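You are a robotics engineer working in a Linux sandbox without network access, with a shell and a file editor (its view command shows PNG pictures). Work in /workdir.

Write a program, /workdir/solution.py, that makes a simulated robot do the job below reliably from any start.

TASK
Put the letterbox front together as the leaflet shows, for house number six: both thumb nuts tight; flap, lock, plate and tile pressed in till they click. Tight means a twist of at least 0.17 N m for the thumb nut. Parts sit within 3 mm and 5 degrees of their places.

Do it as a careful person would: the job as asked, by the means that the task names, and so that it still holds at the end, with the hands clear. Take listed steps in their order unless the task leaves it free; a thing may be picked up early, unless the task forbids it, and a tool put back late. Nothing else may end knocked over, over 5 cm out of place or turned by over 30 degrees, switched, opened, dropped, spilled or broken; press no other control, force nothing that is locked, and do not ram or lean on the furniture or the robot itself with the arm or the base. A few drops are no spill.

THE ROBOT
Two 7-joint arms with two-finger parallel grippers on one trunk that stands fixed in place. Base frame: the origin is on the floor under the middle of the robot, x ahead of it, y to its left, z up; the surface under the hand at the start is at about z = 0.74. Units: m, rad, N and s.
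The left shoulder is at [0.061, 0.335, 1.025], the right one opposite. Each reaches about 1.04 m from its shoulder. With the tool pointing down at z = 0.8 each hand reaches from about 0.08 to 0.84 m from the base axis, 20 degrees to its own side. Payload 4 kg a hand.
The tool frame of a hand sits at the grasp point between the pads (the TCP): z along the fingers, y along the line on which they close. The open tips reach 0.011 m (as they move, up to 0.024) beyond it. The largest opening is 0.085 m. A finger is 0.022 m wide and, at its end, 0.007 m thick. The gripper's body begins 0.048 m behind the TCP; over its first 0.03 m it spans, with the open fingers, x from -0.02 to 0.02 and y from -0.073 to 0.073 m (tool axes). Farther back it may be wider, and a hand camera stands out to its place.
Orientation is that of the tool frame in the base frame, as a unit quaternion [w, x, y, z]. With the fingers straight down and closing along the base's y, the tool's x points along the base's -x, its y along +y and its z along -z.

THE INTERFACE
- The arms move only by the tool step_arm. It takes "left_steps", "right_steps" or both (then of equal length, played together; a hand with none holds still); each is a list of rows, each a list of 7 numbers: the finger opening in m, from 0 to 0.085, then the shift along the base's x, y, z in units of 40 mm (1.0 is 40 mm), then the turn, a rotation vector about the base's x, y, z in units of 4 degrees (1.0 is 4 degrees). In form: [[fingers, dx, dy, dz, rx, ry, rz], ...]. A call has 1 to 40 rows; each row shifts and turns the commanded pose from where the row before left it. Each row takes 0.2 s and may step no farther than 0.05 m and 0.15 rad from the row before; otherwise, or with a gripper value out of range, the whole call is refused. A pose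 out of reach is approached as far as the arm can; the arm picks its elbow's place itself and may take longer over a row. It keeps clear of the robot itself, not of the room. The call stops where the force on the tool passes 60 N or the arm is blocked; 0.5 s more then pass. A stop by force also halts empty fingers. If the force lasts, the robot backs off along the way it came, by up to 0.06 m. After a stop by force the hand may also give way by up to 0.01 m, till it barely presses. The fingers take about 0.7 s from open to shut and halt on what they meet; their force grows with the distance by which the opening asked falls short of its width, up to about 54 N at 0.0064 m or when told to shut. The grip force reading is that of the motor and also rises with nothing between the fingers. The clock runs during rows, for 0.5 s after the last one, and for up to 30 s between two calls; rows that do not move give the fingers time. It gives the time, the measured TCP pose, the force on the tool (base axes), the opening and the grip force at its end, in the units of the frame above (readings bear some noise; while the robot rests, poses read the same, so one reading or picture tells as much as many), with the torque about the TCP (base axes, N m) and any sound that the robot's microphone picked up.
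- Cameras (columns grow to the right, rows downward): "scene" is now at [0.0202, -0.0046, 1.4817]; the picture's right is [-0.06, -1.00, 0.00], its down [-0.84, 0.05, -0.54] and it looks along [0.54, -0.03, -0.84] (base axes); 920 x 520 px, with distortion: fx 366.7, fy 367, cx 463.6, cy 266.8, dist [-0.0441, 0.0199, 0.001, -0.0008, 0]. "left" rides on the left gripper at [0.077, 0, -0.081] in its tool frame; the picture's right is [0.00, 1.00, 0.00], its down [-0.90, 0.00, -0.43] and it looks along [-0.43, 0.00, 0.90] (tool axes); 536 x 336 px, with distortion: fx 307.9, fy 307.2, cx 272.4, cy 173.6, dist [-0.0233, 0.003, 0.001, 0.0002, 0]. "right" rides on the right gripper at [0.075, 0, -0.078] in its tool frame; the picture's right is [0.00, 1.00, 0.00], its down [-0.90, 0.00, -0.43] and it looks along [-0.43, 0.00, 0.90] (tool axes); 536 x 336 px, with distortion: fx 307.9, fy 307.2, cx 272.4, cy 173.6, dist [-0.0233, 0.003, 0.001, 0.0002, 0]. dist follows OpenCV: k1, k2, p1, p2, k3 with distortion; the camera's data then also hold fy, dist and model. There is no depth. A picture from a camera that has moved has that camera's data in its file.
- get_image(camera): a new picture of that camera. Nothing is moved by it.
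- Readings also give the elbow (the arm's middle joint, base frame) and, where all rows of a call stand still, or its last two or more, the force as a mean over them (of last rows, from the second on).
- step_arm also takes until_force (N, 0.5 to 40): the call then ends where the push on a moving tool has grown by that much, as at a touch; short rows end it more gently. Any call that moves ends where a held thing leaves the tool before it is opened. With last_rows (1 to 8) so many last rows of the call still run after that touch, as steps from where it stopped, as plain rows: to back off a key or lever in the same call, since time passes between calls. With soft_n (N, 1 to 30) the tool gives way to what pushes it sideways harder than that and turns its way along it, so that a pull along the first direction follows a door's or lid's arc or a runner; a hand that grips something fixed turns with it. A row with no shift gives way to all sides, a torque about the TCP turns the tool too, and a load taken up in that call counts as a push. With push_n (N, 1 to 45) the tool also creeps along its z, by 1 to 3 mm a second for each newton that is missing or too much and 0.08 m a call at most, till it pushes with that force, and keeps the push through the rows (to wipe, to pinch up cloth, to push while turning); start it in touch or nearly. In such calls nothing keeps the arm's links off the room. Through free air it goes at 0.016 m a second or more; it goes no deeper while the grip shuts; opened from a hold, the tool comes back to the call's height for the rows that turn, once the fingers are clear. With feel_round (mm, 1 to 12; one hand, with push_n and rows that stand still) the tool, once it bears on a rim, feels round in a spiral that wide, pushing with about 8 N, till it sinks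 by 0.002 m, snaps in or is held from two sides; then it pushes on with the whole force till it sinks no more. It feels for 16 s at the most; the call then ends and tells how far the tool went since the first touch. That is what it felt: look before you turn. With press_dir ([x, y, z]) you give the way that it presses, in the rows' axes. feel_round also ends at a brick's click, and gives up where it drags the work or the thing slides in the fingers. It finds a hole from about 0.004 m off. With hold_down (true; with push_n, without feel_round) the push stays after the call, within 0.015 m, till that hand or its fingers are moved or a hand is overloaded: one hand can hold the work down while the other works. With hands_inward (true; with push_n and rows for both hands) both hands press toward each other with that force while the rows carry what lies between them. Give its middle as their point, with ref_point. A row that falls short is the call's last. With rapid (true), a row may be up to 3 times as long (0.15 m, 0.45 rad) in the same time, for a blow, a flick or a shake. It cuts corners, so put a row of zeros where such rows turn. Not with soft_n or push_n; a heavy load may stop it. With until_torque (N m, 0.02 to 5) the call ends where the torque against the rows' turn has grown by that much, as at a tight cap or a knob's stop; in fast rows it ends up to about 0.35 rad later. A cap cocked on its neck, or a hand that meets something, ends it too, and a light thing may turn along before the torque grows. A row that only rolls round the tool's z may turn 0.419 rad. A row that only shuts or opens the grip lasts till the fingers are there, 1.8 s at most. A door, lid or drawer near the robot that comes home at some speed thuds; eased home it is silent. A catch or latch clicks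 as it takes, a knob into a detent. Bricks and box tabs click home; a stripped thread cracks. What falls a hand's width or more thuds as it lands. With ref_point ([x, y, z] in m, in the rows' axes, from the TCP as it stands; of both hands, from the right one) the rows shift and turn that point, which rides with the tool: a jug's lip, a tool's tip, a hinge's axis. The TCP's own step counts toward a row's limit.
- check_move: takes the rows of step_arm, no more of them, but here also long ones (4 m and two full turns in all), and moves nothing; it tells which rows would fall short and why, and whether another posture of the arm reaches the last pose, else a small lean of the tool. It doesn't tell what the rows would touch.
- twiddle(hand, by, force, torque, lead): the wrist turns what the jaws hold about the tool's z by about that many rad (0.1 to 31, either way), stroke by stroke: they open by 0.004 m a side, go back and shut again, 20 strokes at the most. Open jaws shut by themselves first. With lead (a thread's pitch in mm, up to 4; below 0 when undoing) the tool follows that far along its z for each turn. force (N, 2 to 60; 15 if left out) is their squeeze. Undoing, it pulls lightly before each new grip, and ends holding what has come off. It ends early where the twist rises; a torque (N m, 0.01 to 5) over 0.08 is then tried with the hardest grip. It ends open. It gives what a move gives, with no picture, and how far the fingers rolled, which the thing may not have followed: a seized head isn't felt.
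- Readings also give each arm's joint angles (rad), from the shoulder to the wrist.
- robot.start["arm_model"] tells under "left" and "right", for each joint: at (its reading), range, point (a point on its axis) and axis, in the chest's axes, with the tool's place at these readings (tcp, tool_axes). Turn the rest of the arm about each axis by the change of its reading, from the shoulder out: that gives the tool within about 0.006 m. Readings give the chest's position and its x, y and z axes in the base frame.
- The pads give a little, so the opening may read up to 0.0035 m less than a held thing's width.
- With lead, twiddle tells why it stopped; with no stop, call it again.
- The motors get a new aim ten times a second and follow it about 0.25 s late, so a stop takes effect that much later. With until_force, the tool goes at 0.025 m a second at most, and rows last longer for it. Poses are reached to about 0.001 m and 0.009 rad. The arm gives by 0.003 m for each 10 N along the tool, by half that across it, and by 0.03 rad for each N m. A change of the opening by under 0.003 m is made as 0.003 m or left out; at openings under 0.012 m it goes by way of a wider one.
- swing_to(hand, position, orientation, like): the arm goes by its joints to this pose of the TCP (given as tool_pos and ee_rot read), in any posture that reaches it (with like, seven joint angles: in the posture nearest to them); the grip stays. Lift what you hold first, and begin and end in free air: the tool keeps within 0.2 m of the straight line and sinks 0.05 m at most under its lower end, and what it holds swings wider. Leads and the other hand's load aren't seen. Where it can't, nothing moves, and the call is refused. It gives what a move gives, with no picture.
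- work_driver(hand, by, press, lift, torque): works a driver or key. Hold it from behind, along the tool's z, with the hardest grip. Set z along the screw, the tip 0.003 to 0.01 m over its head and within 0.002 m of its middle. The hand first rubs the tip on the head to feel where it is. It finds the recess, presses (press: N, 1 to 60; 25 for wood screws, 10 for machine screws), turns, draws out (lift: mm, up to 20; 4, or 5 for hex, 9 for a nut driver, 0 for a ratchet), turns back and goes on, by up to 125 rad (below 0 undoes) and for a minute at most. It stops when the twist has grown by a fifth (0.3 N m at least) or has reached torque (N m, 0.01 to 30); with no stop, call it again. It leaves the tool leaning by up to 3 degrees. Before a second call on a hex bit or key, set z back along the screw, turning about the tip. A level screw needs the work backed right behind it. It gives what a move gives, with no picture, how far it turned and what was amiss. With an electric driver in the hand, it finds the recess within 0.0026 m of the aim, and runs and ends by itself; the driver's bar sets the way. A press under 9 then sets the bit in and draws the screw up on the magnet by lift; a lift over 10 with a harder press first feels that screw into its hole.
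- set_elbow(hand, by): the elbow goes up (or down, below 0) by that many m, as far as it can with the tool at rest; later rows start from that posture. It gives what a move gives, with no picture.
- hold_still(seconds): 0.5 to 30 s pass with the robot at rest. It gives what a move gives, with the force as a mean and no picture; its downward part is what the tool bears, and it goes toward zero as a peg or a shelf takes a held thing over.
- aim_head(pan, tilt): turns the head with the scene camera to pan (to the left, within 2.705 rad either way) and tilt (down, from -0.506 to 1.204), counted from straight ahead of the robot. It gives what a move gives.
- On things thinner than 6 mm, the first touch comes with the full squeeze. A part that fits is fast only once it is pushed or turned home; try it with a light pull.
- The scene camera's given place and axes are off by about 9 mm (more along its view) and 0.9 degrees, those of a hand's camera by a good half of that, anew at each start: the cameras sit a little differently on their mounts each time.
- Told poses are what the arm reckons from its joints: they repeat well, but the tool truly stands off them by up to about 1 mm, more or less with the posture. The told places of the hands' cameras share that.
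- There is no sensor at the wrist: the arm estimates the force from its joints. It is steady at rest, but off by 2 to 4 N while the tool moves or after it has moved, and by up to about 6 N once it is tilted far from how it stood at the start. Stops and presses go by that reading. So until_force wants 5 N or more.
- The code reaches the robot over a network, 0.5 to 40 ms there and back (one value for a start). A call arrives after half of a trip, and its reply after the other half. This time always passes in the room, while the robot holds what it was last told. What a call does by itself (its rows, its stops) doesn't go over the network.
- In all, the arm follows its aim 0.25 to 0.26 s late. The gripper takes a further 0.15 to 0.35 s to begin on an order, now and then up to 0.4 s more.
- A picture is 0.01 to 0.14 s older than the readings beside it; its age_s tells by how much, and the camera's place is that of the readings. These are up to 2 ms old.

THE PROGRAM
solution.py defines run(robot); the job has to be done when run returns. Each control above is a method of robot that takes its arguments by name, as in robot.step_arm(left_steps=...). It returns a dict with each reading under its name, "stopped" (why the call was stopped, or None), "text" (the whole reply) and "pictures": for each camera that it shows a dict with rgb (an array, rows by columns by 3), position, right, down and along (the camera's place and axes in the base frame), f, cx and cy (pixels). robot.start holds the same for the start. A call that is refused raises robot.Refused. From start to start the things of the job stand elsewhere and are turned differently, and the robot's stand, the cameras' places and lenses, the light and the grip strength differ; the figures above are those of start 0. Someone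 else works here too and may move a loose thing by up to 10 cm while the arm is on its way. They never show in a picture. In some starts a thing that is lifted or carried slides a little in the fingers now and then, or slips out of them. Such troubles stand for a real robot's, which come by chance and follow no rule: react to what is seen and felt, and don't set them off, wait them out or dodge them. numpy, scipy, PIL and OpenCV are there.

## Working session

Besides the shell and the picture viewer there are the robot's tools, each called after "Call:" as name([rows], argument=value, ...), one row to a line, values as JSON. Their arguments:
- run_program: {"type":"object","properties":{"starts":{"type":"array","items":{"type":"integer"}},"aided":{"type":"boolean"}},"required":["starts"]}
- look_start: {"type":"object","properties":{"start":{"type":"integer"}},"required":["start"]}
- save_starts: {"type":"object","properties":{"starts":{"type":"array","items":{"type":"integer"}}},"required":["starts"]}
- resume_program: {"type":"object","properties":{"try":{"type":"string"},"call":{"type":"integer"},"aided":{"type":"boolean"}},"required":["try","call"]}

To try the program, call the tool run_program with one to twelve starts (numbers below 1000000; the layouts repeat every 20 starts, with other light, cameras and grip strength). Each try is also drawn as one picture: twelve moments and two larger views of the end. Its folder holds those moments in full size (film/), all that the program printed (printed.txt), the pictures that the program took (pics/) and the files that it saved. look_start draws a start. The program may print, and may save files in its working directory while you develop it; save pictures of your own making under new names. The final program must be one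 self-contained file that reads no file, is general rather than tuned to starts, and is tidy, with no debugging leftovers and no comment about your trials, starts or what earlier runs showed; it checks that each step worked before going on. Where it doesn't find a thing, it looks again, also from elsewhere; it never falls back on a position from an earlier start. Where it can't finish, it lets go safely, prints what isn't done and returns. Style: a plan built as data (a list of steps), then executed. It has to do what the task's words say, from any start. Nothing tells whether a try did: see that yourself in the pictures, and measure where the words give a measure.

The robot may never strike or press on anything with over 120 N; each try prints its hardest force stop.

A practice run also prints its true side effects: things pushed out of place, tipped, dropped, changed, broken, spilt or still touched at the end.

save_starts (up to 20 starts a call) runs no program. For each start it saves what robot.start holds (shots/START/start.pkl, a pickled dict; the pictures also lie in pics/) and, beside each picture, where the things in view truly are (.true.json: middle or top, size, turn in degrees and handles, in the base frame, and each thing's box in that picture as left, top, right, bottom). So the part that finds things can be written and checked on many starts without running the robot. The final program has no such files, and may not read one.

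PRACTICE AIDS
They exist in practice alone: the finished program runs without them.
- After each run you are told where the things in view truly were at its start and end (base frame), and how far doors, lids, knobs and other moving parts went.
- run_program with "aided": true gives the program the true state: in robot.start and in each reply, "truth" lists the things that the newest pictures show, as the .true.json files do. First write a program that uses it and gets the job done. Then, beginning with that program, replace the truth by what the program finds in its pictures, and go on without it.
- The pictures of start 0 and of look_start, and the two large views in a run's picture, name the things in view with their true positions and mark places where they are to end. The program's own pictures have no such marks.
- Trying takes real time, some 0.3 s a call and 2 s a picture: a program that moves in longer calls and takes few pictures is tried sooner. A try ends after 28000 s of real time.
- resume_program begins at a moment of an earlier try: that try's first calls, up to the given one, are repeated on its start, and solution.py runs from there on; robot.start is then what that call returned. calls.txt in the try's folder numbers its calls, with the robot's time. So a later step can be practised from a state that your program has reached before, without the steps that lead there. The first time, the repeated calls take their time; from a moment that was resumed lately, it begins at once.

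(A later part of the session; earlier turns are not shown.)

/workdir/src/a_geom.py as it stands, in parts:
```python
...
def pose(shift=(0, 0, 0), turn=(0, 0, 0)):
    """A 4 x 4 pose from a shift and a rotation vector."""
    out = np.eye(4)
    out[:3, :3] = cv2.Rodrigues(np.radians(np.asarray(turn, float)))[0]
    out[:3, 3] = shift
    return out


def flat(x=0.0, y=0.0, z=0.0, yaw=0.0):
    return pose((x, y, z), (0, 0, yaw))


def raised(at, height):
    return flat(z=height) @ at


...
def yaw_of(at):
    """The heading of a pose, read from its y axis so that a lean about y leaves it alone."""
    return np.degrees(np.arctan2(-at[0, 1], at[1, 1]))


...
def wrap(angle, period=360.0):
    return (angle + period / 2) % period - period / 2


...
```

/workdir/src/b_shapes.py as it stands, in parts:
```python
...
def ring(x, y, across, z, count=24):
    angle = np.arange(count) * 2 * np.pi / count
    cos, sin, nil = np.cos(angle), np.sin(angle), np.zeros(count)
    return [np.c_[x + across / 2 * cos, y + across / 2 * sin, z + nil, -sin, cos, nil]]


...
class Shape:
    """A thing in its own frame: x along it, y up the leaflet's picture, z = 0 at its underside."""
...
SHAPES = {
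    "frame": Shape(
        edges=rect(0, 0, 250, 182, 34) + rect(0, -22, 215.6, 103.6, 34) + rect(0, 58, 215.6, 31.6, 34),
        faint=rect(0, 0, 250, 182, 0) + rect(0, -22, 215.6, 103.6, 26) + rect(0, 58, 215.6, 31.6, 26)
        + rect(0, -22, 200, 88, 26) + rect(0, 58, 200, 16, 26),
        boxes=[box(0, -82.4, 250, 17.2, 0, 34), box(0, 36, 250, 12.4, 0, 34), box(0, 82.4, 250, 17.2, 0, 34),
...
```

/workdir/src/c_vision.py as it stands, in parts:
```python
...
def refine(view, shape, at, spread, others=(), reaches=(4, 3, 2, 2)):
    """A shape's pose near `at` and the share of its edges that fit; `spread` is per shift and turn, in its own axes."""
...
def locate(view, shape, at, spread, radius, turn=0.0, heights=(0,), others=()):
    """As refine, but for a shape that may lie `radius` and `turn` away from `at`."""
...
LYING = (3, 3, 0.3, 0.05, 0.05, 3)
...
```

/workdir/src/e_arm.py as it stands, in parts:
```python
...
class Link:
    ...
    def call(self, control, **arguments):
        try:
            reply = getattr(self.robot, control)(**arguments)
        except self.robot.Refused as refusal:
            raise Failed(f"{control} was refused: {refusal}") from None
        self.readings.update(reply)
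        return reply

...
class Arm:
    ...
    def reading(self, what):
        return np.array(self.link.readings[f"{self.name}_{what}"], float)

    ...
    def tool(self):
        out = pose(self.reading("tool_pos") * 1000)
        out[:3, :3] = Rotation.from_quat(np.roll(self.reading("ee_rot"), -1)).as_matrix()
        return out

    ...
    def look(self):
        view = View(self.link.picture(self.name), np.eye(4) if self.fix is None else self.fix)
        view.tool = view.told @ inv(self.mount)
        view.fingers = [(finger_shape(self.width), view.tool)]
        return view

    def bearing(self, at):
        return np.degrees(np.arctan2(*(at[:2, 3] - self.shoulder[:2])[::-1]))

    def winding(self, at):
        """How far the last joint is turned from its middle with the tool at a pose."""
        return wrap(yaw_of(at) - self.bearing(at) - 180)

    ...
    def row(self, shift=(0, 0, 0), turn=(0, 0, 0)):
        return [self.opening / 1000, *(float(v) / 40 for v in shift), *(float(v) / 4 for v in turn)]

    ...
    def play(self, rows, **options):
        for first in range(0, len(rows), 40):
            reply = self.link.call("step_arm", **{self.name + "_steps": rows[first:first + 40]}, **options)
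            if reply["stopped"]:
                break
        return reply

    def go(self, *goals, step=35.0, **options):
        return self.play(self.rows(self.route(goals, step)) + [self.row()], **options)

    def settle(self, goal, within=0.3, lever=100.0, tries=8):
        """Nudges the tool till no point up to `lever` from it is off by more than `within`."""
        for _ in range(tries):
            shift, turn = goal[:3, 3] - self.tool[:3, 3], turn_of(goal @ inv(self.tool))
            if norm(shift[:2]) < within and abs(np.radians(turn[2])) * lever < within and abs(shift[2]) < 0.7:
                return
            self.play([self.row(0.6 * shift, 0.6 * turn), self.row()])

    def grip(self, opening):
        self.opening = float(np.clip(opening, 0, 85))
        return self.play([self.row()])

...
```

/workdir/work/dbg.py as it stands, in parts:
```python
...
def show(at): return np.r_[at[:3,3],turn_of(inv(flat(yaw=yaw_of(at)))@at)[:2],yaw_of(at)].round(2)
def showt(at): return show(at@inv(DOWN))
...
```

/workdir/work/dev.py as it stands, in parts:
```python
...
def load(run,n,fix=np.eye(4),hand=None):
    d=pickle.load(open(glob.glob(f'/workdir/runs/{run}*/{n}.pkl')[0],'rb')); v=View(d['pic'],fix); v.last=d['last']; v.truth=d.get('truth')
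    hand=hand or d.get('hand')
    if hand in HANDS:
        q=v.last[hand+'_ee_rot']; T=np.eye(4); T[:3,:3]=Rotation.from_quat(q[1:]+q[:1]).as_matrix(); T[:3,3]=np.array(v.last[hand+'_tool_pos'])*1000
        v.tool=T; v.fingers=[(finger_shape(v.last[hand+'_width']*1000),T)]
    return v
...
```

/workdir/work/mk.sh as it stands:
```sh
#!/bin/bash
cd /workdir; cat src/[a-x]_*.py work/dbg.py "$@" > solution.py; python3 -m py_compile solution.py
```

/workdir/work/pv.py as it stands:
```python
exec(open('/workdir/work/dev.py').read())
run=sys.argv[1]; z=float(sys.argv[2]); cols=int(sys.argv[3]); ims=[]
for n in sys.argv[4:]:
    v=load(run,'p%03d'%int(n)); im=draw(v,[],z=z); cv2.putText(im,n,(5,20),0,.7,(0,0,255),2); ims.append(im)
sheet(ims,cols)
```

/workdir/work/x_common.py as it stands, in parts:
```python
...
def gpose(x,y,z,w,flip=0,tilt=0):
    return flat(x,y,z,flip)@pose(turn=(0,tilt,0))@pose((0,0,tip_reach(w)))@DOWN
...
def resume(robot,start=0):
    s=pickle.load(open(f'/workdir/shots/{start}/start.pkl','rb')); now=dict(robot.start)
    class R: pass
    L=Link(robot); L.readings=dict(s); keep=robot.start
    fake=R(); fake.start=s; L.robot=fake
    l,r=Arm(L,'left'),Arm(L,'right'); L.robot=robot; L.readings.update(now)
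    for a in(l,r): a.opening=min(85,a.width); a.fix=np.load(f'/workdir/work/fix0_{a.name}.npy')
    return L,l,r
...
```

View /workdir/work/a.png

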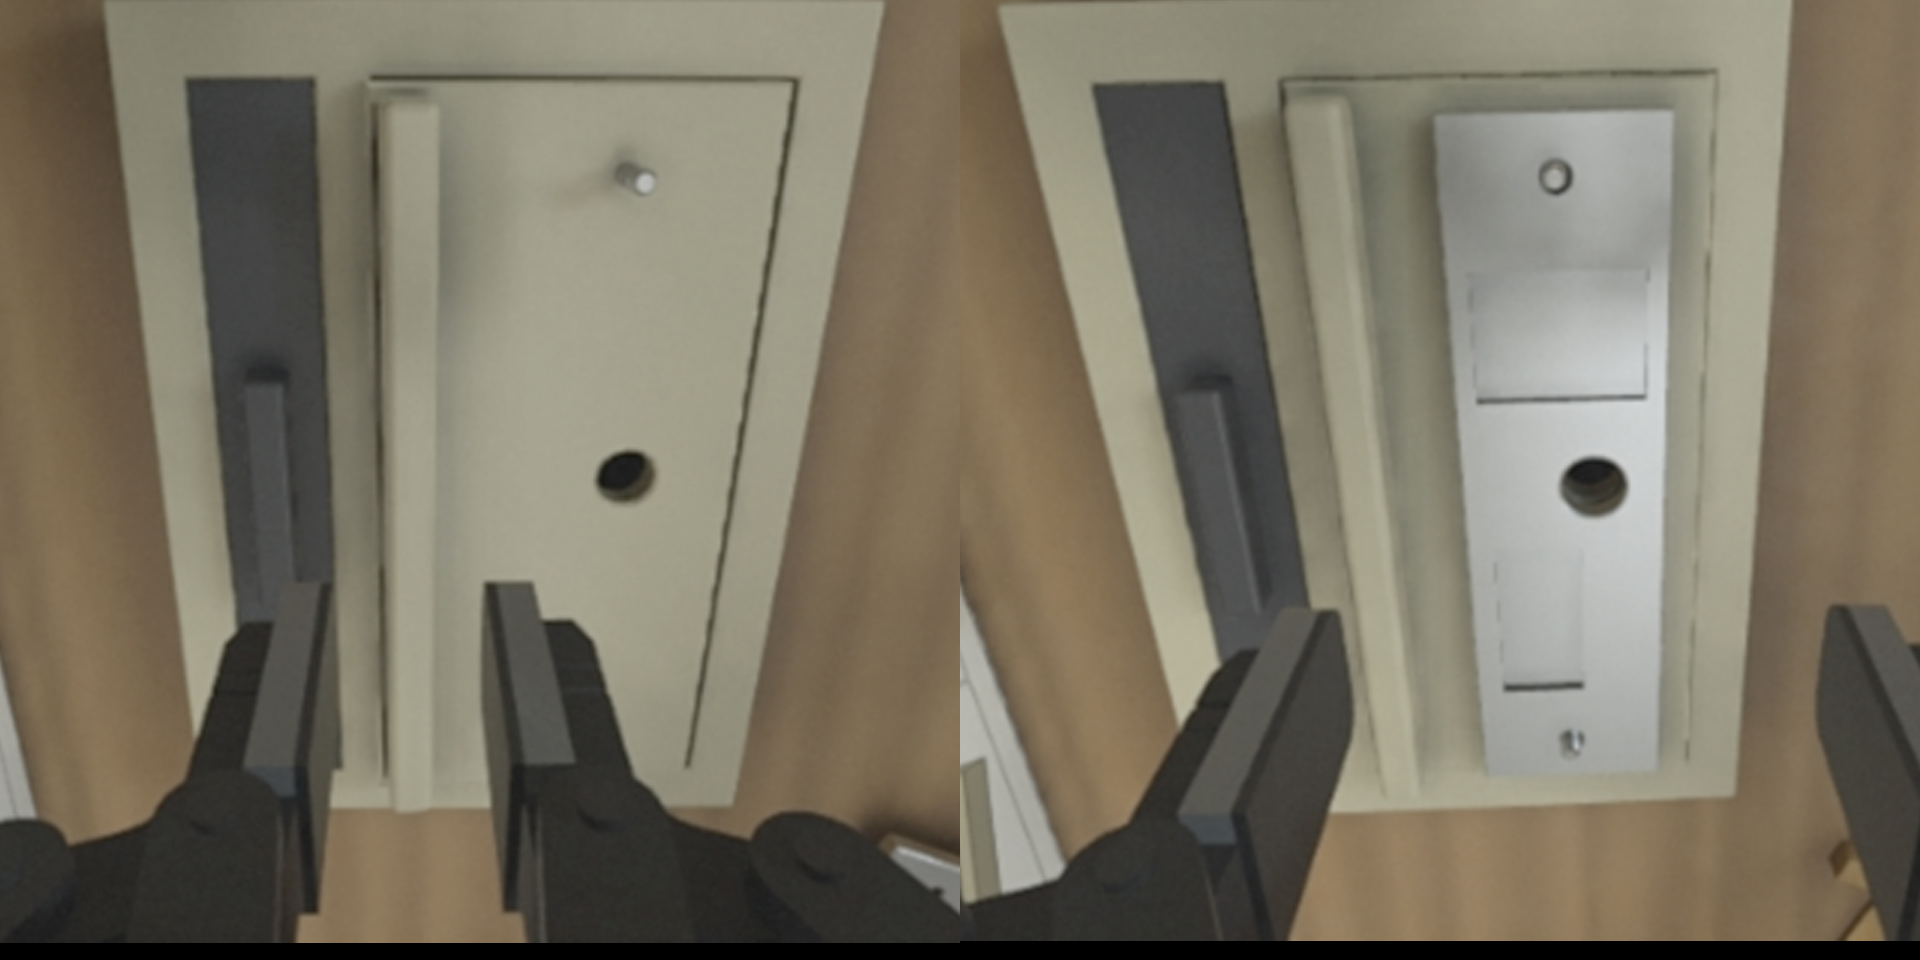

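```bash
cd /workdir && sed -n 84,92p runs/006_start0/calls.txt; cat > work/x3.py <<'E'
def run(robot):
    L,l,r=resume(robot); l.opening=0
    rr=l.play([l.row()]*3,push_n=12,feel_round=3); print(rr['text'])
    l.look()
    l.grip(20); T=l.tool; l.go(raised(T,130)@pose((40,0,0))); v=l.look()
E
work/mk.sh work/x_common.py work/x3.py
```

```text
84 126.5 s step_arm
85 127.4 s step_arm
86 127.4 s get_image
87 128.8 s step_arm
88 128.8 s get_image
89 130.5 s step_arm
90 130.5 s get_image
91 132.0 s step_arm
92 133.5 s step_arm
```

Call:
resume_program(try="006_start0", call=87, aided=true)

```text
start 0: the program ran to its end; ended at 136 s after 5 calls; force stops 0; side effects: none; picture: runs/007_start0/film.png
truly, at the start (base frame, m): letterbox frame middle [0.534, -0.02, 0.757], turned -93.0 degrees; letterbox hatch middle [0.602, 0.293, 0.753], turned -75.0 degrees; face panel middle [0.402, 0.253, 0.756], turned -117.0 degrees; slot flap middle [0.345, -0.045, 0.75], turned -82.0 degrees; thumb nut middle [0.429, -0.189, 0.75], turned -31.0 degrees; thumb nut middle [0.421, -0.267, 0.75], turned -100.0 degrees; lock barrel middle [0.316, -0.252, 0.751], turned -99.0 degrees; mail plate middle [0.722, -0.261, 0.747], turned -40.0 degrees; number tile middle [0.504, -0.238, 0.747], turned -43.0 degrees; letterbox leaflet middle [0.804, 0.112, 0.873], turned -93.0 degrees; panel rest middle [0.402, 0.253, 0.746], turned -117.0 degrees; boxwood sprig middle [0.521, 0.5, 0.815], turned -90.0 degrees; boxwood sprig middle [0.601, 0.5, 0.815], turned -90.0 degrees
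truly, at the end (base frame, m): letterbox frame middle [0.534, -0.02, 0.757], turned -93.0 degrees; letterbox hatch middle [0.512, -0.019, 0.779], turned -93.0 degrees; face panel middle [0.402, 0.253, 0.756], turned -117.0 degrees; slot flap middle [0.592, -0.024, 0.777], turned -93.0 degrees; thumb nut middle [0.429, -0.189, 0.75], turned -31.0 degrees; thumb nut middle [0.421, -0.267, 0.75], turned -100.0 degrees; lock barrel middle [0.316, -0.252, 0.751], turned -99.0 degrees; mail plate middle [0.722, -0.261, 0.747], turned -40.0 degrees; number tile middle [0.504, -0.238, 0.747], turned -43.0 degrees; letterbox leaflet middle [0.804, 0.112, 0.873], turned -93.0 degrees; panel rest middle [0.402, 0.253, 0.746], turned -117.0 degrees
  [1] 133.4 step_arm l {'push_n': 12, 'feel_round': 3} [553.2  -20.4  799.7    0.72   0.27  86.51] F [-0.3, 0.2, -3.1] w 12.7 ['the left tool went since the first touch: [-0.0025, -0.001, -0.008]', 'stopped in row 3 (left hand): it sank and bears again, or is held from two sides; the commanded pose is now the measured one']
time_s: 133.4
left_tool_pos: [0.5532, -0.0204, 0.7997]
left_ee_rot: [-0.006, -0.685, 0.728, 0.003]
left_ft_force: [-0.3, 0.2, -3.1]
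left_mean force: [-0.95, 0.48, 4.71]
left_ft_torque: [-0.23, -0.09, 0.15]
left_width: 0.0127
left_finger_force: 53.8
left_joint angles: [0.307, 1.052, -0.695, 1.164, 0.644, 1.143, 0.628]
left_elbow: [0.409, 0.227, 1.2371]
right_tool_pos: [0.3301, -0.4696, 1.0297]
right_ee_rot: [-0.001, 0.708, -0.706, 0.001]
right_ft_force: [-0.6, 1.3, -0.4]
right_mean force: [-0.26, 1.2, -0.76]
right_ft_torque: [0.02, -0.09, 0.1]
right_width: 0.0853
right_finger_force: 0.1
right_joint angles: [-0.433, 0.016, 0.051, 1.901, -0.002, 1.223, -1.08]
right_elbow: [0.0642, -0.3381, 1.4459]
left joints allow a turn about the tool's z of: [2.618, -4.538]
the left tool went since the first touch: [-0.0025, -0.001, -0.008]
chest position: [-0.0001, 0.0001, 1.0249]
chest axes: [[1.0, 0.0, -0.0001], [0.0, 1.0, 0.0], [0.0001, 0.0, 1.0]]
head pan, tilt: [-0.061, 1.002]
stopped in row 3 (left hand): it sank and bears again, or is held from two sides; the commanded pose is now the measured one
  [2] picture left
  [3] 134.6 step_arm l  [553.3  -20.4  799.9    0.72   0.27  86.51] F [-0.6, -0.4, -0.7] w 20.3 
  [4] 136.2 step_arm l  [550.7  -61.2  930.1    0.72   0.27  86.51] F [-0.2, 0.9, 0.2] w 20.3 
  [5] picture left
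```

```bash
cd /workdir && tail -1 runs/006_start0/calls.txt; cat > work/x3.py <<'E'
def run(robot):
    L,l,r=resume(robot)
    SHAPES['nut']=Shape(edges=ring(0,0,23.3,17,48),posts=[(0,0,23.3,0,17)])
    P=flat(499.9,-17.8,774,-93.1)
    N=flat(429,-189,740,0)
    yaw=r.bearing(N)+180; N=flat(429,-189,740,yaw); G=gpose(0,0,2,24); r.opening=50
    r.go(raised(N@G,90)@pose((20,0,0))); v=r.look()
    N,s=locate(v,SHAPES['nut'],N,LYING,3); print(show(N),s)
    r.opening=38; r.go(raised(N@G,25)); v=r.look(); print(show(refine(v,SHAPES['nut'],N,LYING)[0]))
    r.go(N@G,step=8); r.grip(0); v=r.look(); N2,s=refine(v,SHAPES['nut'],N,LYING); print(show(N2),s, show(inv(v.tool@inv(G))@N2))
    r.go(raised(N@G,100))
    S=P@flat(86,0,8); S=flat(*S[:3,3],r.bearing(S)+180)
    r.go(raised(S@G,70)); v=r.look(); P,s=locate(v,SHAPES['panel'],P,(3,3,1,.2,.2,2),4,2); print(show(P),s)
    S=flat(*(P@flat(86,0,8))[:2,3],782,yaw_of(S))
    r.go(raised(S@G,25)); v=r.look(); P,s=refine(v,SHAPES['panel'],P,(3,3,1,.2,.2,2)); print(show(P),s)
    S=flat(*(P@flat(86,0,8))[:2,3],782,yaw_of(S)); print('seat',showt(S@G))
    r.go(raised(S@G,14)); r.settle(raised(S@G,14),tries=2,lever=1); r.look()
    r.play([r.row((0,0,-2))]*8,until_force=6); r.look()
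    rr=L.call('twiddle',hand='right',by=6.3,force=20,torque=0.22,lead=0.8); print(rr['text']); r.look()
    rr=L.call('twiddle',hand='right',by=12,force=20,torque=0.22,lead=0.8); r.look()
E
work/mk.sh work/x_common.py work/x3.py
```

```text
116 160.6 s swing_to
```

Call:
resume_program(try="006_start0", call=116, aided=true)

```text
start 0: the program ran to its end; ended at 257 s after 20 calls; force stops 0; side effects: none; picture: runs/008_start0/film.png
truly, at the start (base frame, m): letterbox frame middle [0.534, -0.02, 0.757], turned -93.0 degrees; letterbox hatch middle [0.602, 0.293, 0.753], turned -75.0 degrees; face panel middle [0.402, 0.253, 0.756], turned -117.0 degrees; slot flap middle [0.345, -0.045, 0.75], turned -82.0 degrees; thumb nut middle [0.429, -0.189, 0.75], turned -31.0 degrees; thumb nut middle [0.421, -0.267, 0.75], turned -100.0 degrees; lock barrel middle [0.316, -0.252, 0.751], turned -99.0 degrees; mail plate middle [0.722, -0.261, 0.747], turned -40.0 degrees; number tile middle [0.504, -0.238, 0.747], turned -43.0 degrees; letterbox leaflet middle [0.804, 0.112, 0.873], turned -93.0 degrees; panel rest middle [0.402, 0.253, 0.746], turned -117.0 degrees; boxwood sprig middle [0.521, 0.5, 0.815], turned -90.0 degrees; boxwood sprig middle [0.601, 0.5, 0.815], turned -90.0 degrees
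truly, at the end (base frame, m): letterbox frame middle [0.534, -0.02, 0.757], turned -93.0 degrees; letterbox hatch middle [0.512, -0.019, 0.779], turned -93.0 degrees; face panel middle [0.499, -0.018, 0.78], turned -93.0 degrees; slot flap middle [0.592, -0.024, 0.777], turned -93.0 degrees; thumb nut middle [0.495, -0.104, 0.797], turned 11.0 degrees; thumb nut middle [0.421, -0.267, 0.75], turned -100.0 degrees; lock barrel middle [0.316, -0.252, 0.751], turned -99.0 degrees; mail plate middle [0.722, -0.261, 0.747], turned -40.0 degrees; number tile middle [0.504, -0.238, 0.747], turned -43.0 degrees; boxwood sprig middle [0.521, 0.5, 0.815], turned -90.0 degrees; boxwood sprig middle [0.521, 0.58, 0.815], turned -90.0 degrees; pot lid middle [0.395, 0.54, 0.762], turned -90.0 degrees; boxwood sprig middle [0.601, 0.5, 0.815], turned -90.0 degrees; boxwood sprig middle [0.601, 0.58, 0.815], turned -90.0 degrees; brass pot middle [0.395, 0.69, 0.771], turned -90.0 degrees; sprig block middle [0.56, 0.54, 0.76], turned -90.0 degrees
 F [0.7, 1.3, 0.8] w 38.5 
  [6] 168.4 step_arm r  [ 429.1  -189.3   766.2    -0.02   -0.11 -158.32] F [0.6, 1.3, 0.7] w 24.7 
  [7] picture right
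[ 429.73 -188.47  739.97    0.      0.   -158.34] 0.46153846153846156 [-0.43 -1.48 -0.58 -0.02 -0.14 -0.06]
  [8] 169.7 step_arm r  [ 428.2  -188.6   866.3    -0.27    0.4  -158.32] F [1.5, 0.2, -0.7] w 24.7 
  [9] 171.2 step_arm r  [ 496.5  -102.9   877.1     0.08   -0.14 -152.34] F [-0.6, 0.4, -0.7] w 24.7 
  [10] picture right
[498.21 -16.27 774.79   0.07  -0.01 -93.25] 0.8348214285714286
  [11] 172.4 step_arm r  [ 492.7  -102.4   833.3     0.08   -0.14 -151.76] F [-0.6, 1.7, 0.8] w 24.7 
  [12] picture right
[497.73 -16.44 774.69   0.09  -0.05 -93.23] 0.6898395721925134
seat [ 492.87 -102.29  807.81    0.      0.   -151.96]
  [13] 173.3 step_arm r  [ 493.   -102.5   821.3     0.08   -0.14 -151.76] F [-0.5, 1.9, 1.3] w 24.7 
  [14] picture right
  [15] 175.0 step_arm r {'until_force': 6} [ 493.9  -102.8   816.1     0.08   -0.14 -151.76] F [0.0, 1.0, 1.2] w 24.7 ["stopped in row 6 (right hand): the force on the tool changed by as much as was asked; the commanded pose now lies on the row's line, as far along as the tool got"]
  [16] picture right
  [17] 197.6 twiddle r {'by': 6.3, 'force': 20, 'torque': 0.22, 'lead': 0.8} [ 493.7  -103.    814.9     0.03    0.11   27.07] F [0.5, 1.0, -0.3] w 37.2 ['fingers rolled: 6.301', 'strokes: 3']
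time_s: 197.6
left_tool_pos: [0.33, 0.4699, 1.0301]
left_ee_rot: [-0.001, 0.707, 0.707, 0.002]
left_ft_force: [0.3, 0.9, 1.1]
left_mean force: [0.24, 0.96, 1.16]
left_ft_torque: [-0.09, 0.02, 0.1]
left_width: 0.0645
left_finger_force: 0.1
left_joint angles: [-0.738, 0.026, -0.262, 1.89, 0.009, 1.223, -1.098]
left_elbow: [0.0629, 0.34, 1.4448]
right_tool_pos: [0.4937, -0.103, 0.8149]
right_ee_rot: [-0.001, -0.234, 0.972, 0.0]
right_ft_force: [0.5, 1.0, -0.3]
right_mean force: [0.61, 1.05, -0.26]
right_ft_torque: [-0.29, 0.15, -0.16]
right_width: 0.0372
right_finger_force: 0.1
right_joint angles: [0.906, 0.778, 0.693, 1.688, -0.607, 0.906, -2.632]
right_elbow: [0.2498, -0.1, 1.3221]
chest position: [-0.0002, 0.0001, 1.0249]
chest axes: [[1.0, 0.0, 0.0], [0.0, 1.0, 0.0], [0.0, 0.0, 1.0]]
head pan, tilt: [-0.061, 1.002]
fingers rolled: 6.301
strokes: 3
  [18] picture right
  [19] 256.6 twiddle r {'by': 12, 'force': 20, 'torque': 0.22, 'lead': 0.8} [ 493.7  -103.    812.5     0.53    0.23   59.08] F [-0.1, 1.2, 0.1] w 37.2 ['fingers rolled: 12.008', 'strokes: 5']
  [20] picture right
```

```bash
cd /workdir && head -8 runs/008_start0/printed.txt | cut -c1-150; python3 work/pv.py 008 1.1 3 2 4 7 10 12 14 16 18 20
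```

```text
  [1] 164.3 step_arm r  [ 446.8  -181.6   855.2     0.13    0.09 -158.32] F [0.8, 1.0, 1.1] w 50.4 
  [2] picture right
[ 429.01 -188.48  739.98   -0.     -0.   -158.34] 0.7846153846153846
  [3] 165.4 step_arm r  [ 428.9  -187.9   791.1    -0.04   -0.23 -158.32] F [-0.4, 1.3, 1.0] w 38.5 
  [4] picture right
[ 428.49 -188.35  739.98   -0.     -0.   -158.34]
  [5] 166.9 step_arm r  [ 429.2  -189.2   766.2    -0.02   -0.11 -158.32] F [0.7, 1.3, 0.8] w 38.5 
  [6] 168.4 step_arm r  [ 429.1  -189.3   766.2    -0.02   -0.11 -158.32] F [0.6, 1.3, 0.7] w 24.7 
```

View /workdir/work/a.png

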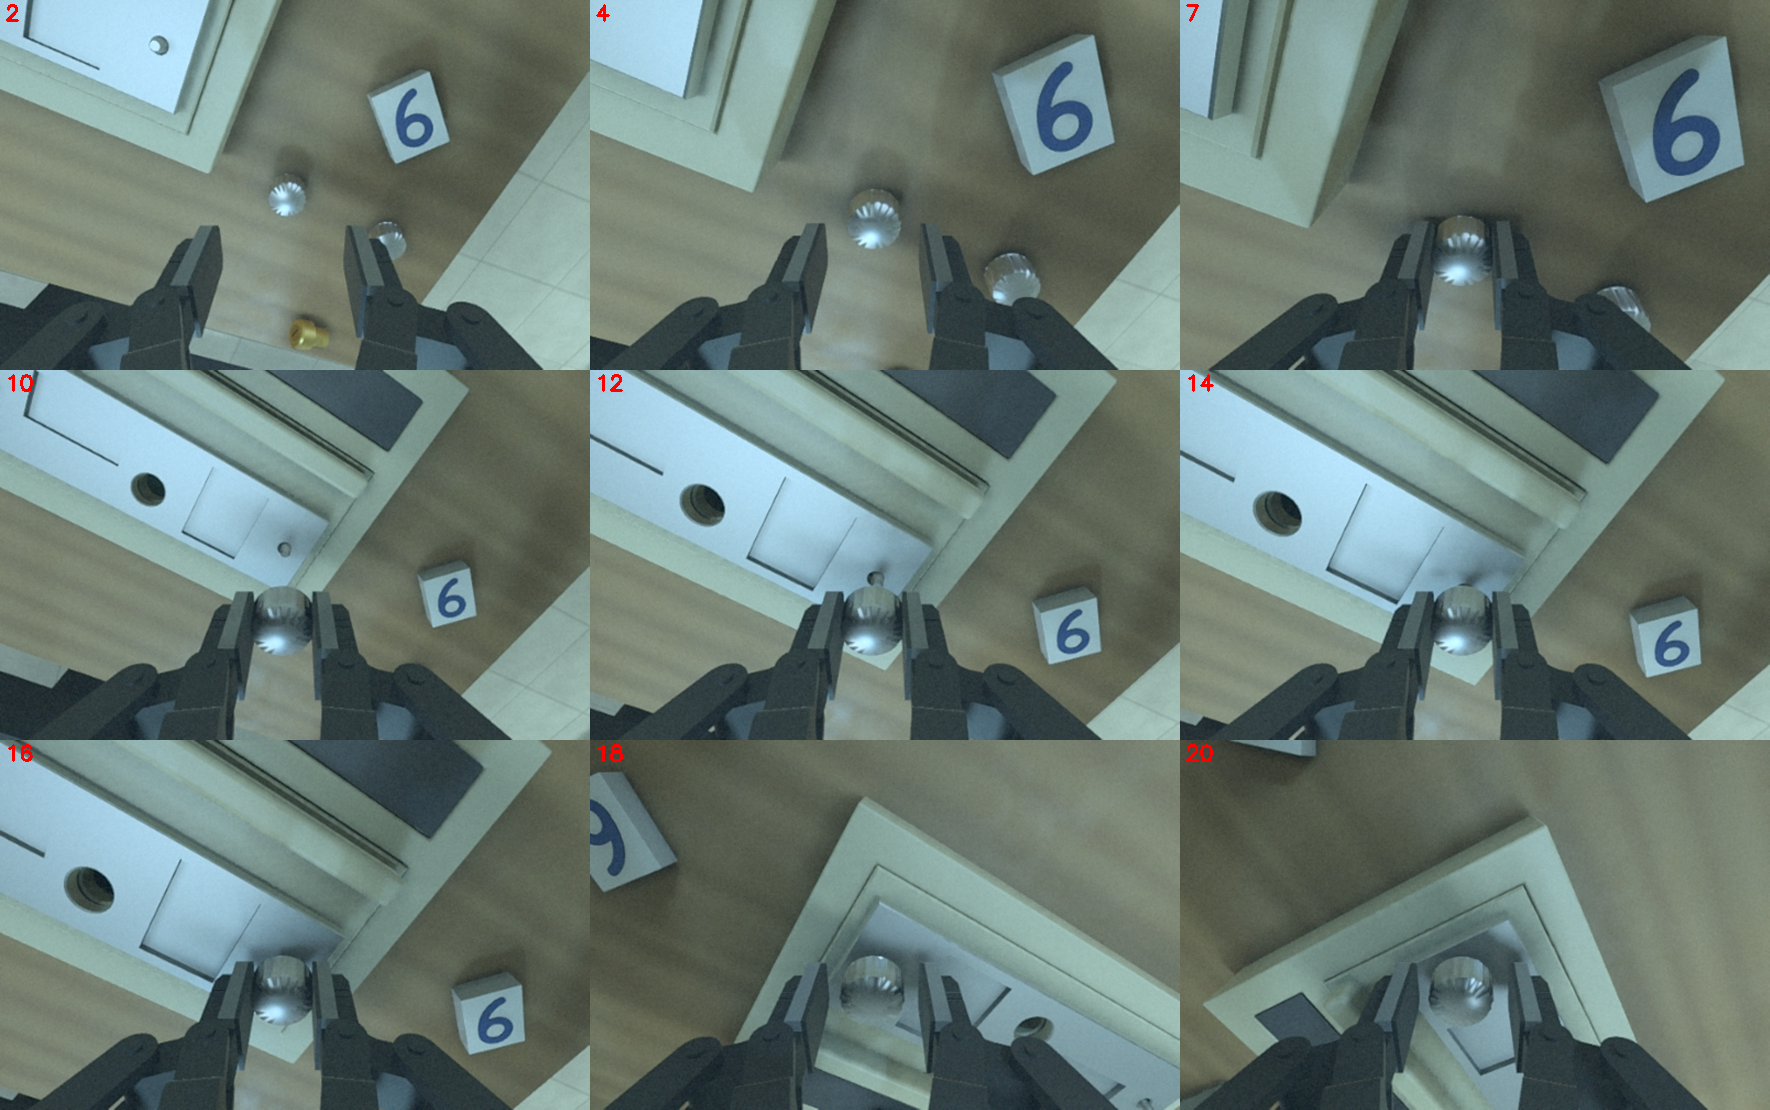

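```bash
cd /workdir && tail -2 runs/008_start0/calls.txt; cat > work/x3.py <<'E'
def tz(rr): return [t['middle'] for t in rr.get('truth',[]) if 'nut' in t.get('name','')]
def run(robot):
    L,l,r=resume(robot); r.opening=34
    def roll(a,dz=0,step=22):
        n=int(np.ceil(abs(a)/step)); return [r.row((0,0,dz/n),(0,0,-a/n)) for _ in range(n)]
    for k in range(5):
        j=np.degrees(r.reading('joint angles')[6]); print('j7',j,r.reading('joint angles'))
        r.opening=34
        r.play(roll(-160-j)); print('j7',r.reading('joint angles'),r.reading('ft_torque'))
        r.grip(22.5); print(r.reading('finger_force'),r.reading('ft_torque'))
        rr=r.play(roll(320,-0.89),until_torque=0.15); print(r.reading('ft_torque'),rr['stopped'])
        r.grip(34); print(L.call('get_image',camera='right').get('truth'))
        if rr['stopped']: break
    j=np.degrees(r.reading('joint angles')[6]); r.play(roll(-60-j))
    rr=L.call('twiddle',hand='right',by=8,force=20,torque=0.22,lead=1.0); print(rr['text']); r.look()
E
work/mk.sh work/x_common.py work/x3.py
```

```text
135 256.6 s twiddle
136 256.6 s get_image
```

Call:
resume_program(try="008_start0", call=135, aided=true)

```text
start 0: the program ran to its end; ended at 323 s after 28 calls; force stops 0; side effects: none; picture: runs/009_start0/film.png
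truly, at the start (base frame, m): letterbox frame middle [0.534, -0.02, 0.757], turned -93.0 degrees; letterbox hatch middle [0.602, 0.293, 0.753], turned -75.0 degrees; face panel middle [0.402, 0.253, 0.756], turned -117.0 degrees; slot flap middle [0.345, -0.045, 0.75], turned -82.0 degrees; thumb nut middle [0.429, -0.189, 0.75], turned -31.0 degrees; thumb nut middle [0.421, -0.267, 0.75], turned -100.0 degrees; lock barrel middle [0.316, -0.252, 0.751], turned -99.0 degrees; mail plate middle [0.722, -0.261, 0.747], turned -40.0 degrees; number tile middle [0.504, -0.238, 0.747], turned -43.0 degrees; letterbox leaflet middle [0.804, 0.112, 0.873], turned -93.0 degrees; panel rest middle [0.402, 0.253, 0.746], turned -117.0 degrees; boxwood sprig middle [0.521, 0.5, 0.815], turned -90.0 degrees; boxwood sprig middle [0.601, 0.5, 0.815], turned -90.0 degrees
truly, at the end (base frame, m): letterbox frame middle [0.534, -0.02, 0.757], turned -93.0 degrees; letterbox hatch middle [0.512, -0.018, 0.779], turned -93.0 degrees; face panel middle [0.499, -0.017, 0.78], turned -94.0 degrees; slot flap middle [0.592, -0.024, 0.777], turned -93.0 degrees; thumb nut middle [0.495, -0.103, 0.795], turned 154.0 degrees; thumb nut middle [0.421, -0.267, 0.75], turned -100.0 degrees; lock barrel middle [0.316, -0.252, 0.751], turned -99.0 degrees; number tile middle [0.504, -0.238, 0.747], turned -43.0 degrees; boxwood sprig middle [0.521, 0.5, 0.815], turned -90.0 degrees; boxwood sprig middle [0.521, 0.58, 0.815], turned -90.0 degrees; pot lid middle [0.395, 0.54, 0.762], turned -90.0 degrees; boxwood sprig middle [0.601, 0.5, 0.815], turned -90.0 degrees; boxwood sprig middle [0.601, 0.58, 0.815], turned -90.0 degrees; brass pot middle [0.395, 0.69, 0.771], turned -90.0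 degrees; sprig block middle [0.56, 0.54, 0.76], turned -90.0 degrees; panel rest middle [0.402, 0.253, 0.746], turned -117.0 degrees
': 0, 'foot_top_z': [0.74, 0.755]}, {'name': 'number tile', 'centre': [0.504, -0.238, 0.747], 'size': [0.034, 0.044, 0.015], 'yaw': -43.0, 'tilt': 0, 'foot_top_z': [0.74, 0.755]}, {'name': 'boxwood sprig', 'centre': [0.521, 0.5, 0.815], 'size': [0.045, 0.045, 0.138], 'yaw': -90.0, 'tilt': 1, 'foot_top_z': [0.745, 0.885]}, {'name': 'pot lid', 'centre': [0.395, 0.54, 0.762], 'size': [0.105, 0.105, 0.045], 'yaw': -90.0, 'tilt': 0, 'foot_top_z': [0.74, 0.785]}, {'name': 'boxwood sprig', 'centre': [0.601, 0.5, 0.815], 'size': [0.045, 0.045, 0.138], 'yaw': -90.0, 'tilt': 1, 'foot_top_z': [0.745, 0.885]}, {'name': 'brass pot', 'centre': [0.395, 0.69, 0.771], 'size': [0.106, 0.106, 0.062], 'yaw': -90.0, 'tilt': 0, 'foot_top_z': [0.74, 0.802]}, {'name': 'sprig block', 'centre': [0.56, 0.54, 0.76], 'size': [0.11, 0.11, 0.04], 'yaw': -90.0, 'tilt': 0, 'foot_top_z': [0.74, 0.78]}, {'name': 'panel rest', 'centre': [0.402, 0.253, 0.746], 'size': [0.144, 0.072, 0.012], 'yaw': -117.0, 'tilt': 0, 'foot_top_z': [0.74, 0.752]}, {'name': 'letterbox leaflet', 'centre': [0.804, 0.112, 0.873], 'size': [0.42, 0.193, 0.265], 'yaw': -93.0, 'tilt': 0, 'foot_top_z': [0.74, 1.005]}]
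  [26] 278.5 step_arm r  [ 493.6  -102.8   811.9     0.17    0.28  -26.82] F [0.1, 1.1, 0.1] w 34.1 ['right hand out of reach, approached as far as the arm can: row 1 (row 1: joint 7 at its end (1 is at the shoulder); short by 0.0 m and 0.332 rad)']
  [27] 322.6 twiddle r {'by': 8, 'force': 20, 'torque': 0.22, 'lead': 1.0} [ 494.1  -102.7   810.5    -0.21   -0.66   54.61] F [0.5, 1.0, 0.0] w 37.2 ['fingers rolled: 7.994', 'strokes: 4']
time_s: 322.6
left_tool_pos: [0.33, 0.4699, 1.0301]
left_ee_rot: [-0.001, 0.707, 0.707, 0.002]
left_ft_force: [0.6, 0.9, 1.2]
left_mean force: [0.64, 0.96, 1.25]
left_ft_torque: [-0.14, 0.19, 0.08]
left_width: 0.0645
left_finger_force: 0.1
left_joint angles: [-0.737, 0.026, -0.262, 1.89, 0.009, 1.223, -1.098]
left_elbow: [0.0631, 0.3402, 1.4449]
right_tool_pos: [0.4941, -0.1027, 0.8105]
right_ee_rot: [0.006, -0.459, 0.889, 0.001]
right_ft_force: [0.5, 1.0, 0.0]
right_mean force: [0.4, 0.79, -0.04]
right_ft_torque: [-0.06, -0.1, -0.04]
right_width: 0.0372
right_finger_force: 0.0
right_joint angles: [0.956, 0.808, 0.784, 1.707, -0.705, 0.916, -2.072]
right_elbow: [0.2429, -0.0828, 1.312]
chest position: [-0.0002, 0.0001, 1.0249]
chest axes: [[1.0, 0.0, 0.0], [0.0, 1.0, 0.0], [0.0, 0.0, 1.0]]
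head pan, tilt: [-0.061, 1.002]
fingers rolled: 7.994
strokes: 4
  [28] picture right
```

```bash
cd /workdir && grep -v "^\[{" runs/009_start0/printed.txt | head -44 | cut -c1-250; python3 -c "
import pickle;s=pickle.load(open('shots/0/start.pkl','rb'));print([j['range'] for j in s['arm_model']['right']['joints']] if 'joints' in s['arm_model']['right'] else s['arm_model']['right'])"
```

```text
j7 -123.18592595312698 [ 0.83  0.76  0.57  1.68 -0.52  0.87 -2.15]
  [1] 258.1 step_arm r  [ 493.4  -102.7   812.6     0.59    0.37   96.  ] F [0.1, 0.6, -1.7] w 34.3 
j7 [ 0.55  0.7   0.11  1.66 -0.1   0.79 -1.87] [-0.01  0.   -0.06]
  [2] 259.2 step_arm r  [ 493.7  -102.7   812.7     0.43    0.38   96.  ] F [-0.6, 0.3, 0.9] w 24.7 
15.5 [-0.05 -0.05 -0.04]
  [3] 262.5 step_arm r {'until_torque': 0.15} [ 493.9  -103.1   811.9     0.17    0.28  -26.71] F [0.1, 0.0, -0.2] w 24.7 ['right hand out of reach, approached as far as the arm can: row 6 (row 6: joint 7 at its end (1 is at the shoulder); short by 0
[ 0.03 -0.04 -0.15] None
  [4] 263.6 step_arm r  [ 493.9  -103.    812.      0.28    0.3   -26.71] F [-0.3, 1.0, -0.2] w 34.1 
  [5] picture right
j7 -175.3250853100319 [ 1.17  1.52  1.87  1.7  -1.49  1.86 -3.06]
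  [6] 264.3 step_arm r  [ 493.9  -103.1   811.9     0.28    0.3   -26.71] F [-0.4, 0.9, -0.2] w 34.1 ['right hand out of reach, approached as far as the arm can: row 1 (row 1: joint 7 at its end (1 is at the shoulder); short by 0.0 m and 0.262 rad)']
j7 [ 1.17  1.52  1.87  1.7  -1.49  1.86 -3.06] [ 0.02 -0.05 -0.14]
  [7] 265.2 step_arm r  [ 493.9  -103.1   811.9     0.17    0.28  -26.71] F [-0.4, 1.0, -0.2] w 24.7 
15.6 [ 0.02 -0.05 -0.16]
  [8] 265.9 step_arm r {'until_torque': 0.15} [ 493.9  -103.1   811.9     0.17    0.28  -26.71] F [-0.3, 0.9, -0.2] w 24.7 ['right hand out of reach, approached as far as the arm can: row 1 (row 1: joint 7 at its end (1 is at the shoulder); short by 
[ 0.01 -0.04 -0.15] None
  [9] 266.8 step_arm r  [ 493.9  -103.1   811.9     0.28    0.3   -26.71] F [-0.3, 0.9, -0.1] w 34.1 
  [10] picture right
j7 -175.3250853100319 [ 1.17  1.52  1.87  1.7  -1.49  1.86 -3.06]
  [11] 267.5 step_arm r  [ 493.9  -103.1   811.9     0.28    0.3   -26.71] F [-0.3, 0.9, -0.3] w 34.1 ['right hand out of reach, approached as far as the arm can: row 1 (row 1: joint 7 at its end (1 is at the shoulder); short by 0.0 m and 0.262 rad)'
j7 [ 1.17  1.52  1.87  1.7  -1.49  1.86 -3.06] [ 0.03 -0.03 -0.14]
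  [12] 268.8 step_arm r  [ 493.9  -103.1   811.9     0.17    0.28  -26.71] F [-0.5, 0.9, -0.2] w 24.7 
16.1 [ 0.04 -0.05 -0.15]
  [13] 269.5 step_arm r {'until_torque': 0.15} [ 493.9  -103.1   811.9     0.17    0.28  -26.71] F [-0.3, 1.0, -0.2] w 24.7 ['right hand out of reach, approached as far as the arm can: row 1 (row 1: joint 7 at its end (1 is at the shoulder); short by
[ 0.   -0.04 -0.15] None
  [14] 270.6 step_arm r  [ 493.9  -103.1   812.      0.17    0.28  -26.71] F [-0.3, 0.9, -0.2] w 34.1 
  [15] picture right
j7 -175.382381089545 [ 1.17  1.52  1.87  1.7  -1.49  1.86 -3.06]
  [16] 271.3 step_arm r  [ 493.9  -103.1   812.      0.17    0.28  -26.71] F [-0.3, 1.1, -0.3] w 34.1 ['right hand out of reach, approached as far as the arm can: row 1 (row 1: joint 7 at its end (1 is at the shoulder); short by 0.0 m and 0.262 rad)'
j7 [ 1.17  1.52  1.87  1.7  -1.49  1.86 -3.06] [ 0.01 -0.05 -0.14]
  [17] 272.4 step_arm r  [ 493.9  -103.1   812.      0.17    0.28  -26.71] F [-0.3, 0.9, -0.1] w 24.7 
15.5 [ 0.02 -0.04 -0.13]
  [18] 273.1 step_arm r {'until_torque': 0.15} [ 493.9  -103.1   812.      0.17    0.28  -26.71] F [-0.3, 1.0, -0.2] w 24.7 ['right hand out of reach, approached as far as the arm can: row 1 (row 1: joint 7 at its end (1 is at the shoulder); short by
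[ 0.02 -0.05 -0.14] None
  [19] 274.2 step_arm r  [ 493.9  -103.    812.      0.17    0.28  -26.71] F [-0.5, 0.9, -0.3] w 34.1 
  [20] picture right
j7 -175.382381089545 [ 1.17  1.52  1.87  1.7  -1.49  1.86 -3.06]
  [21] 274.9 step_arm r  [ 493.9  -103.    812.      0.17    0.28  -26.71] F [-0.4, 1.0, -0.3] w 34.1 ['right hand out of reach, approached as far as the arm can: row 1 (row 1: joint 7 at its end (1 is at the shoulder); short by 0.0 m and 0.262 rad)'
j7 [ 1.17  1.52  1.87  1.7  -1.49  1.86 -3.06] [ 0.02 -0.05 -0.14]
  [22] 276.0 step_arm r  [ 493.9  -103.1   812.      0.17    0.28  -26.82] F [-0.5, 0.8, 2.2] w 24.7 
15.8 [ 0.01 -0.03 -0.15]
  [23] 276.7 step_arm r {'until_torque': 0.15} [ 493.9  -103.1   812.      0.17    0.28  -26.82] F [-0.4, 0.6, 2.5] w 24.7 ['right hand out of reach, approached as far as the arm can: row 1 (row 1: joint 7 at its end (1 is at the shoulder); short by 
[ 0.04 -0.02 -0.14] None
  [24] 277.8 step_arm r  [ 493.5  -102.9   811.9     0.17    0.28  -26.82] F [0.1, 0.9, -0.1] w 34.1 
{'at': [2.12756, -0.66898, 1.38701, 1.6263, 0.65921, 1.63904, 2.40733], 'range': [[-3.05433, 3.05433], [-2.19911, 2.19911], [-3.05433, 3.05433], [0.03491, 2.53073], [-3.05433, 3.05433], [-2.04204, 2.04204], [-3.05433, 3.05433]], 'point': [[0.06, -0.33, -0.1284], [0.0646, -0.3272, 0.0], [0.1389, -0.4346, 0.165], [0.2043, -0.5418, 0.334], [0.3549, -0.3987, 0.3524], [0.4331, -0.3276, 0.3598], [0.4333, -0.3275, 0.1923]], 'axis': [[0.0, 0.0, 1.0], [-0.8489, -0.5285, 0.0], [-0.3278, 0.5265, -0.7845], [-0.5628, 0.5581, 0.6097], [-0.7395, -0.6695, -0.0697], [-0.671, 0.7414, -0.0017], [-0.0023, 0.0002, 1.0]], 'slides': [False, False, False, False, False, False, False], 'tcp': [0.4337, -0.3275, 0.0503], 'tool_axes': [[-1.0, -0.0013, -0.0023], [-0.0013, 1.0, -0.0002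], [0.0023, -0.0002, -1.0]]}
```

```bash
cd /workdir && cat > work/x3.py <<'E'
def tz(L): return [(t['centre'],t['yaw']) for t in L.call('get_image',camera='right').get('truth',[]) if t['name'] in('thumb nut','letterbox frame')]
def run(robot):
    L,l,r=resume(robot); r.opening=34
    def roll(a,dz=0,step=22):
        n=max(1,int(np.ceil(abs(a)/step))); return [r.row((0,0,dz/n),(0,0,a/n)) for _ in range(n)]
    def wind(): 
        j=-r.side*np.degrees(r.reading('joint angles')[6]); return j+wrap(r.winding(r.tool)-j)
    for k in range(6):
        r.opening=34
        r.play(roll(140-wind())); print('j7',r.reading('joint angles'),r.reading('ft_torque'))
        r.grip(22.5); print(r.reading('finger_force'),r.reading('ft_torque'))
        rr=r.play(roll(-280,-0.85),until_torque=0.15); print(r.reading('joint angles'),r.reading('ft_torque'),rr['stopped'])
        r.grip(34); print(tz(L))
        if rr['stopped']: break
    r.play(roll(60-wind()))
    rr=L.call('twiddle',hand='right',by=8,force=20,torque=0.22,lead=1.0); print(rr['text']); print(tz(L))
E
work/mk.sh work/x_common.py work/x3.py
```

```text
(no output)
```

Call:
resume_program(try="008_start0", call=135, aided=true)

```text
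start 0: the program ran to its end; ended at 325 s after 28 calls; force stops 0; side effects: none; picture: runs/010_start0/film.png
truly, at the start (base frame, m): letterbox frame middle [0.534, -0.02, 0.757], turned -93.0 degrees; letterbox hatch middle [0.602, 0.293, 0.753], turned -75.0 degrees; face panel middle [0.402, 0.253, 0.756], turned -117.0 degrees; slot flap middle [0.345, -0.045, 0.75], turned -82.0 degrees; thumb nut middle [0.429, -0.189, 0.75], turned -31.0 degrees; thumb nut middle [0.421, -0.267, 0.75], turned -100.0 degrees; lock barrel middle [0.316, -0.252, 0.751], turned -99.0 degrees; mail plate middle [0.722, -0.261, 0.747], turned -40.0 degrees; number tile middle [0.504, -0.238, 0.747], turned -43.0 degrees; letterbox leaflet middle [0.804, 0.112, 0.873], turned -93.0 degrees; panel rest middle [0.402, 0.253, 0.746], turned -117.0 degrees; boxwood sprig middle [0.521, 0.5, 0.815], turned -90.0 degrees; boxwood sprig middle [0.601, 0.5, 0.815], turned -90.0 degrees
truly, at the end (base frame, m): letterbox frame middle [0.534, -0.02, 0.757], turned -93.0 degrees; letterbox hatch middle [0.512, -0.019, 0.779], turned -93.0 degrees; face panel middle [0.5, -0.017, 0.78], turned -93.0 degrees; slot flap middle [0.592, -0.024, 0.777], turned -93.0 degrees; thumb nut middle [0.495, -0.104, 0.794], turned -44.0 degrees; thumb nut middle [0.421, -0.267, 0.75], turned -100.0 degrees; lock barrel middle [0.316, -0.252, 0.751], turned -99.0 degrees; mail plate middle [0.722, -0.261, 0.747], turned -40.0 degrees; number tile middle [0.504, -0.238, 0.747], turned -43.0 degrees; boxwood sprig middle [0.521, 0.5, 0.815], turned -90.0 degrees; boxwood sprig middle [0.521, 0.58, 0.815], turned -90.0 degrees; pot lid middle [0.395, 0.54, 0.762], turned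 -90.0 degrees; boxwood sprig middle [0.601, 0.5, 0.815], turned -90.0 degrees; boxwood sprig middle [0.601, 0.58, 0.815], turned -90.0 degrees; brass pot middle [0.395, 0.69, 0.771], turned -90.0 degrees; sprig block middle [0.56, 0.54, 0.76], turned -90.0 degrees
13    0.19   67.98] F [1.9, 1.2, -0.1] w 34.3 
  [20] picture right
[([0.534, -0.02, 0.757], -94.0), ([0.494, -0.104, 0.794], -9.0), ([0.421, -0.267, 0.75], -100.0)]
  [21] 308.9 step_arm r  [ 494.   -102.8   807.4     0.46    0.05  -11.71] F [-0.6, -0.1, 2.3] w 34.3 
j7 [-0.1   1.01 -1.07  1.65  0.98  1.1   1.68] [-0.16 -0.02 -0.04]
  [22] 310.2 step_arm r  [ 493.8  -102.9   808.4     0.46    0.05  -11.59] F [-1.0, 0.6, 1.9] w 24.7 
16.0 [-0.18 -0.07 -0.12]
  [23] 311.3 step_arm r {'until_torque': 0.15} [ 493.9  -102.9   808.3     0.18    0.45  -46.77] F [0.0, 1.1, 2.3] w 24.4 ['stopped in row 3 (right hand): the torque grew by the amount asked; the commanded pose is now the measured one']
[ 0.08  0.82 -0.66  1.66  0.61  0.88  1.34] [-0.05  0.12  0.01] stopped in row 3 (right hand): the torque grew by the amount asked; the commanded pose is now the measured one
  [24] 312.4 step_arm r  [ 494.6  -102.9   808.1     0.18    0.45  -46.31] F [0.8, 0.7, 0.8] w 33.5 
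  [25] picture right
[([0.534, -0.02, 0.757], -94.0), ([0.495, -0.104, 0.794], -35.0), ([0.421, -0.267, 0.75], -100.0)]
  [26] 313.5 step_arm r  [ 495.   -103.4   808.5     0.32    0.49  -91.95] F [0.1, 1.5, -1.2] w 33.5 
  [27] 325.3 twiddle r {'by': 8, 'force': 20, 'torque': 0.22, 'lead': 1.0} [ 494.3  -103.2   808.     -0.02    0.49  -94.78] F [0.4, 1.3, 0.5] w 37.2 ['fingers rolled: 0.017', 'strokes: 2', 'stopped: the twist at the wrist rose to the torque asked for']
time_s: 325.3
left_tool_pos: [0.33, 0.4699, 1.0301]
left_ee_rot: [-0.001, 0.707, 0.707, 0.002]
left_ft_force: [-0.1, 0.4, 0.0]
left_mean force: [-0.13, 0.45, -0.01]
left_ft_torque: [0.06, -0.03, -0.01]
left_width: 0.0645
left_finger_force: 0.2
left_joint angles: [-0.737, 0.026, -0.26, 1.89, 0.009, 1.223, -1.098]
left_elbow: [0.0631, 0.3402, 1.4449]
right_tool_pos: [0.4943, -0.1032, 0.808]
right_ee_rot: [-0.003, 0.736, 0.677, 0.003]
right_ft_force: [0.4, 1.3, 0.5]
right_mean force: [0.32, 1.28, 0.55]
right_ft_torque: [-0.04, 0.06, -0.11]
right_width: 0.0372
right_finger_force: 0.1
right_joint angles: [0.415, 0.707, -0.091, 1.679, 0.075, 0.754, 0.948]
right_elbow: [0.3121, -0.2249, 1.345]
chest position: [-0.0002, 0.0001, 1.0249]
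chest axes: [[1.0, 0.0, 0.0], [0.0, 1.0, 0.0], [0.0, 0.0, 1.0]]
head pan, tilt: [-0.061, 1.002]
fingers rolled: 0.017
strokes: 2
stopped: the twist at the wrist rose to the torque asked for
  [28] picture right
[([0.534, -0.02, 0.757], -93.0), ([0.495, -0.104, 0.794], -44.0), ([0.421, -0.267, 0.75], -100.0)]
```

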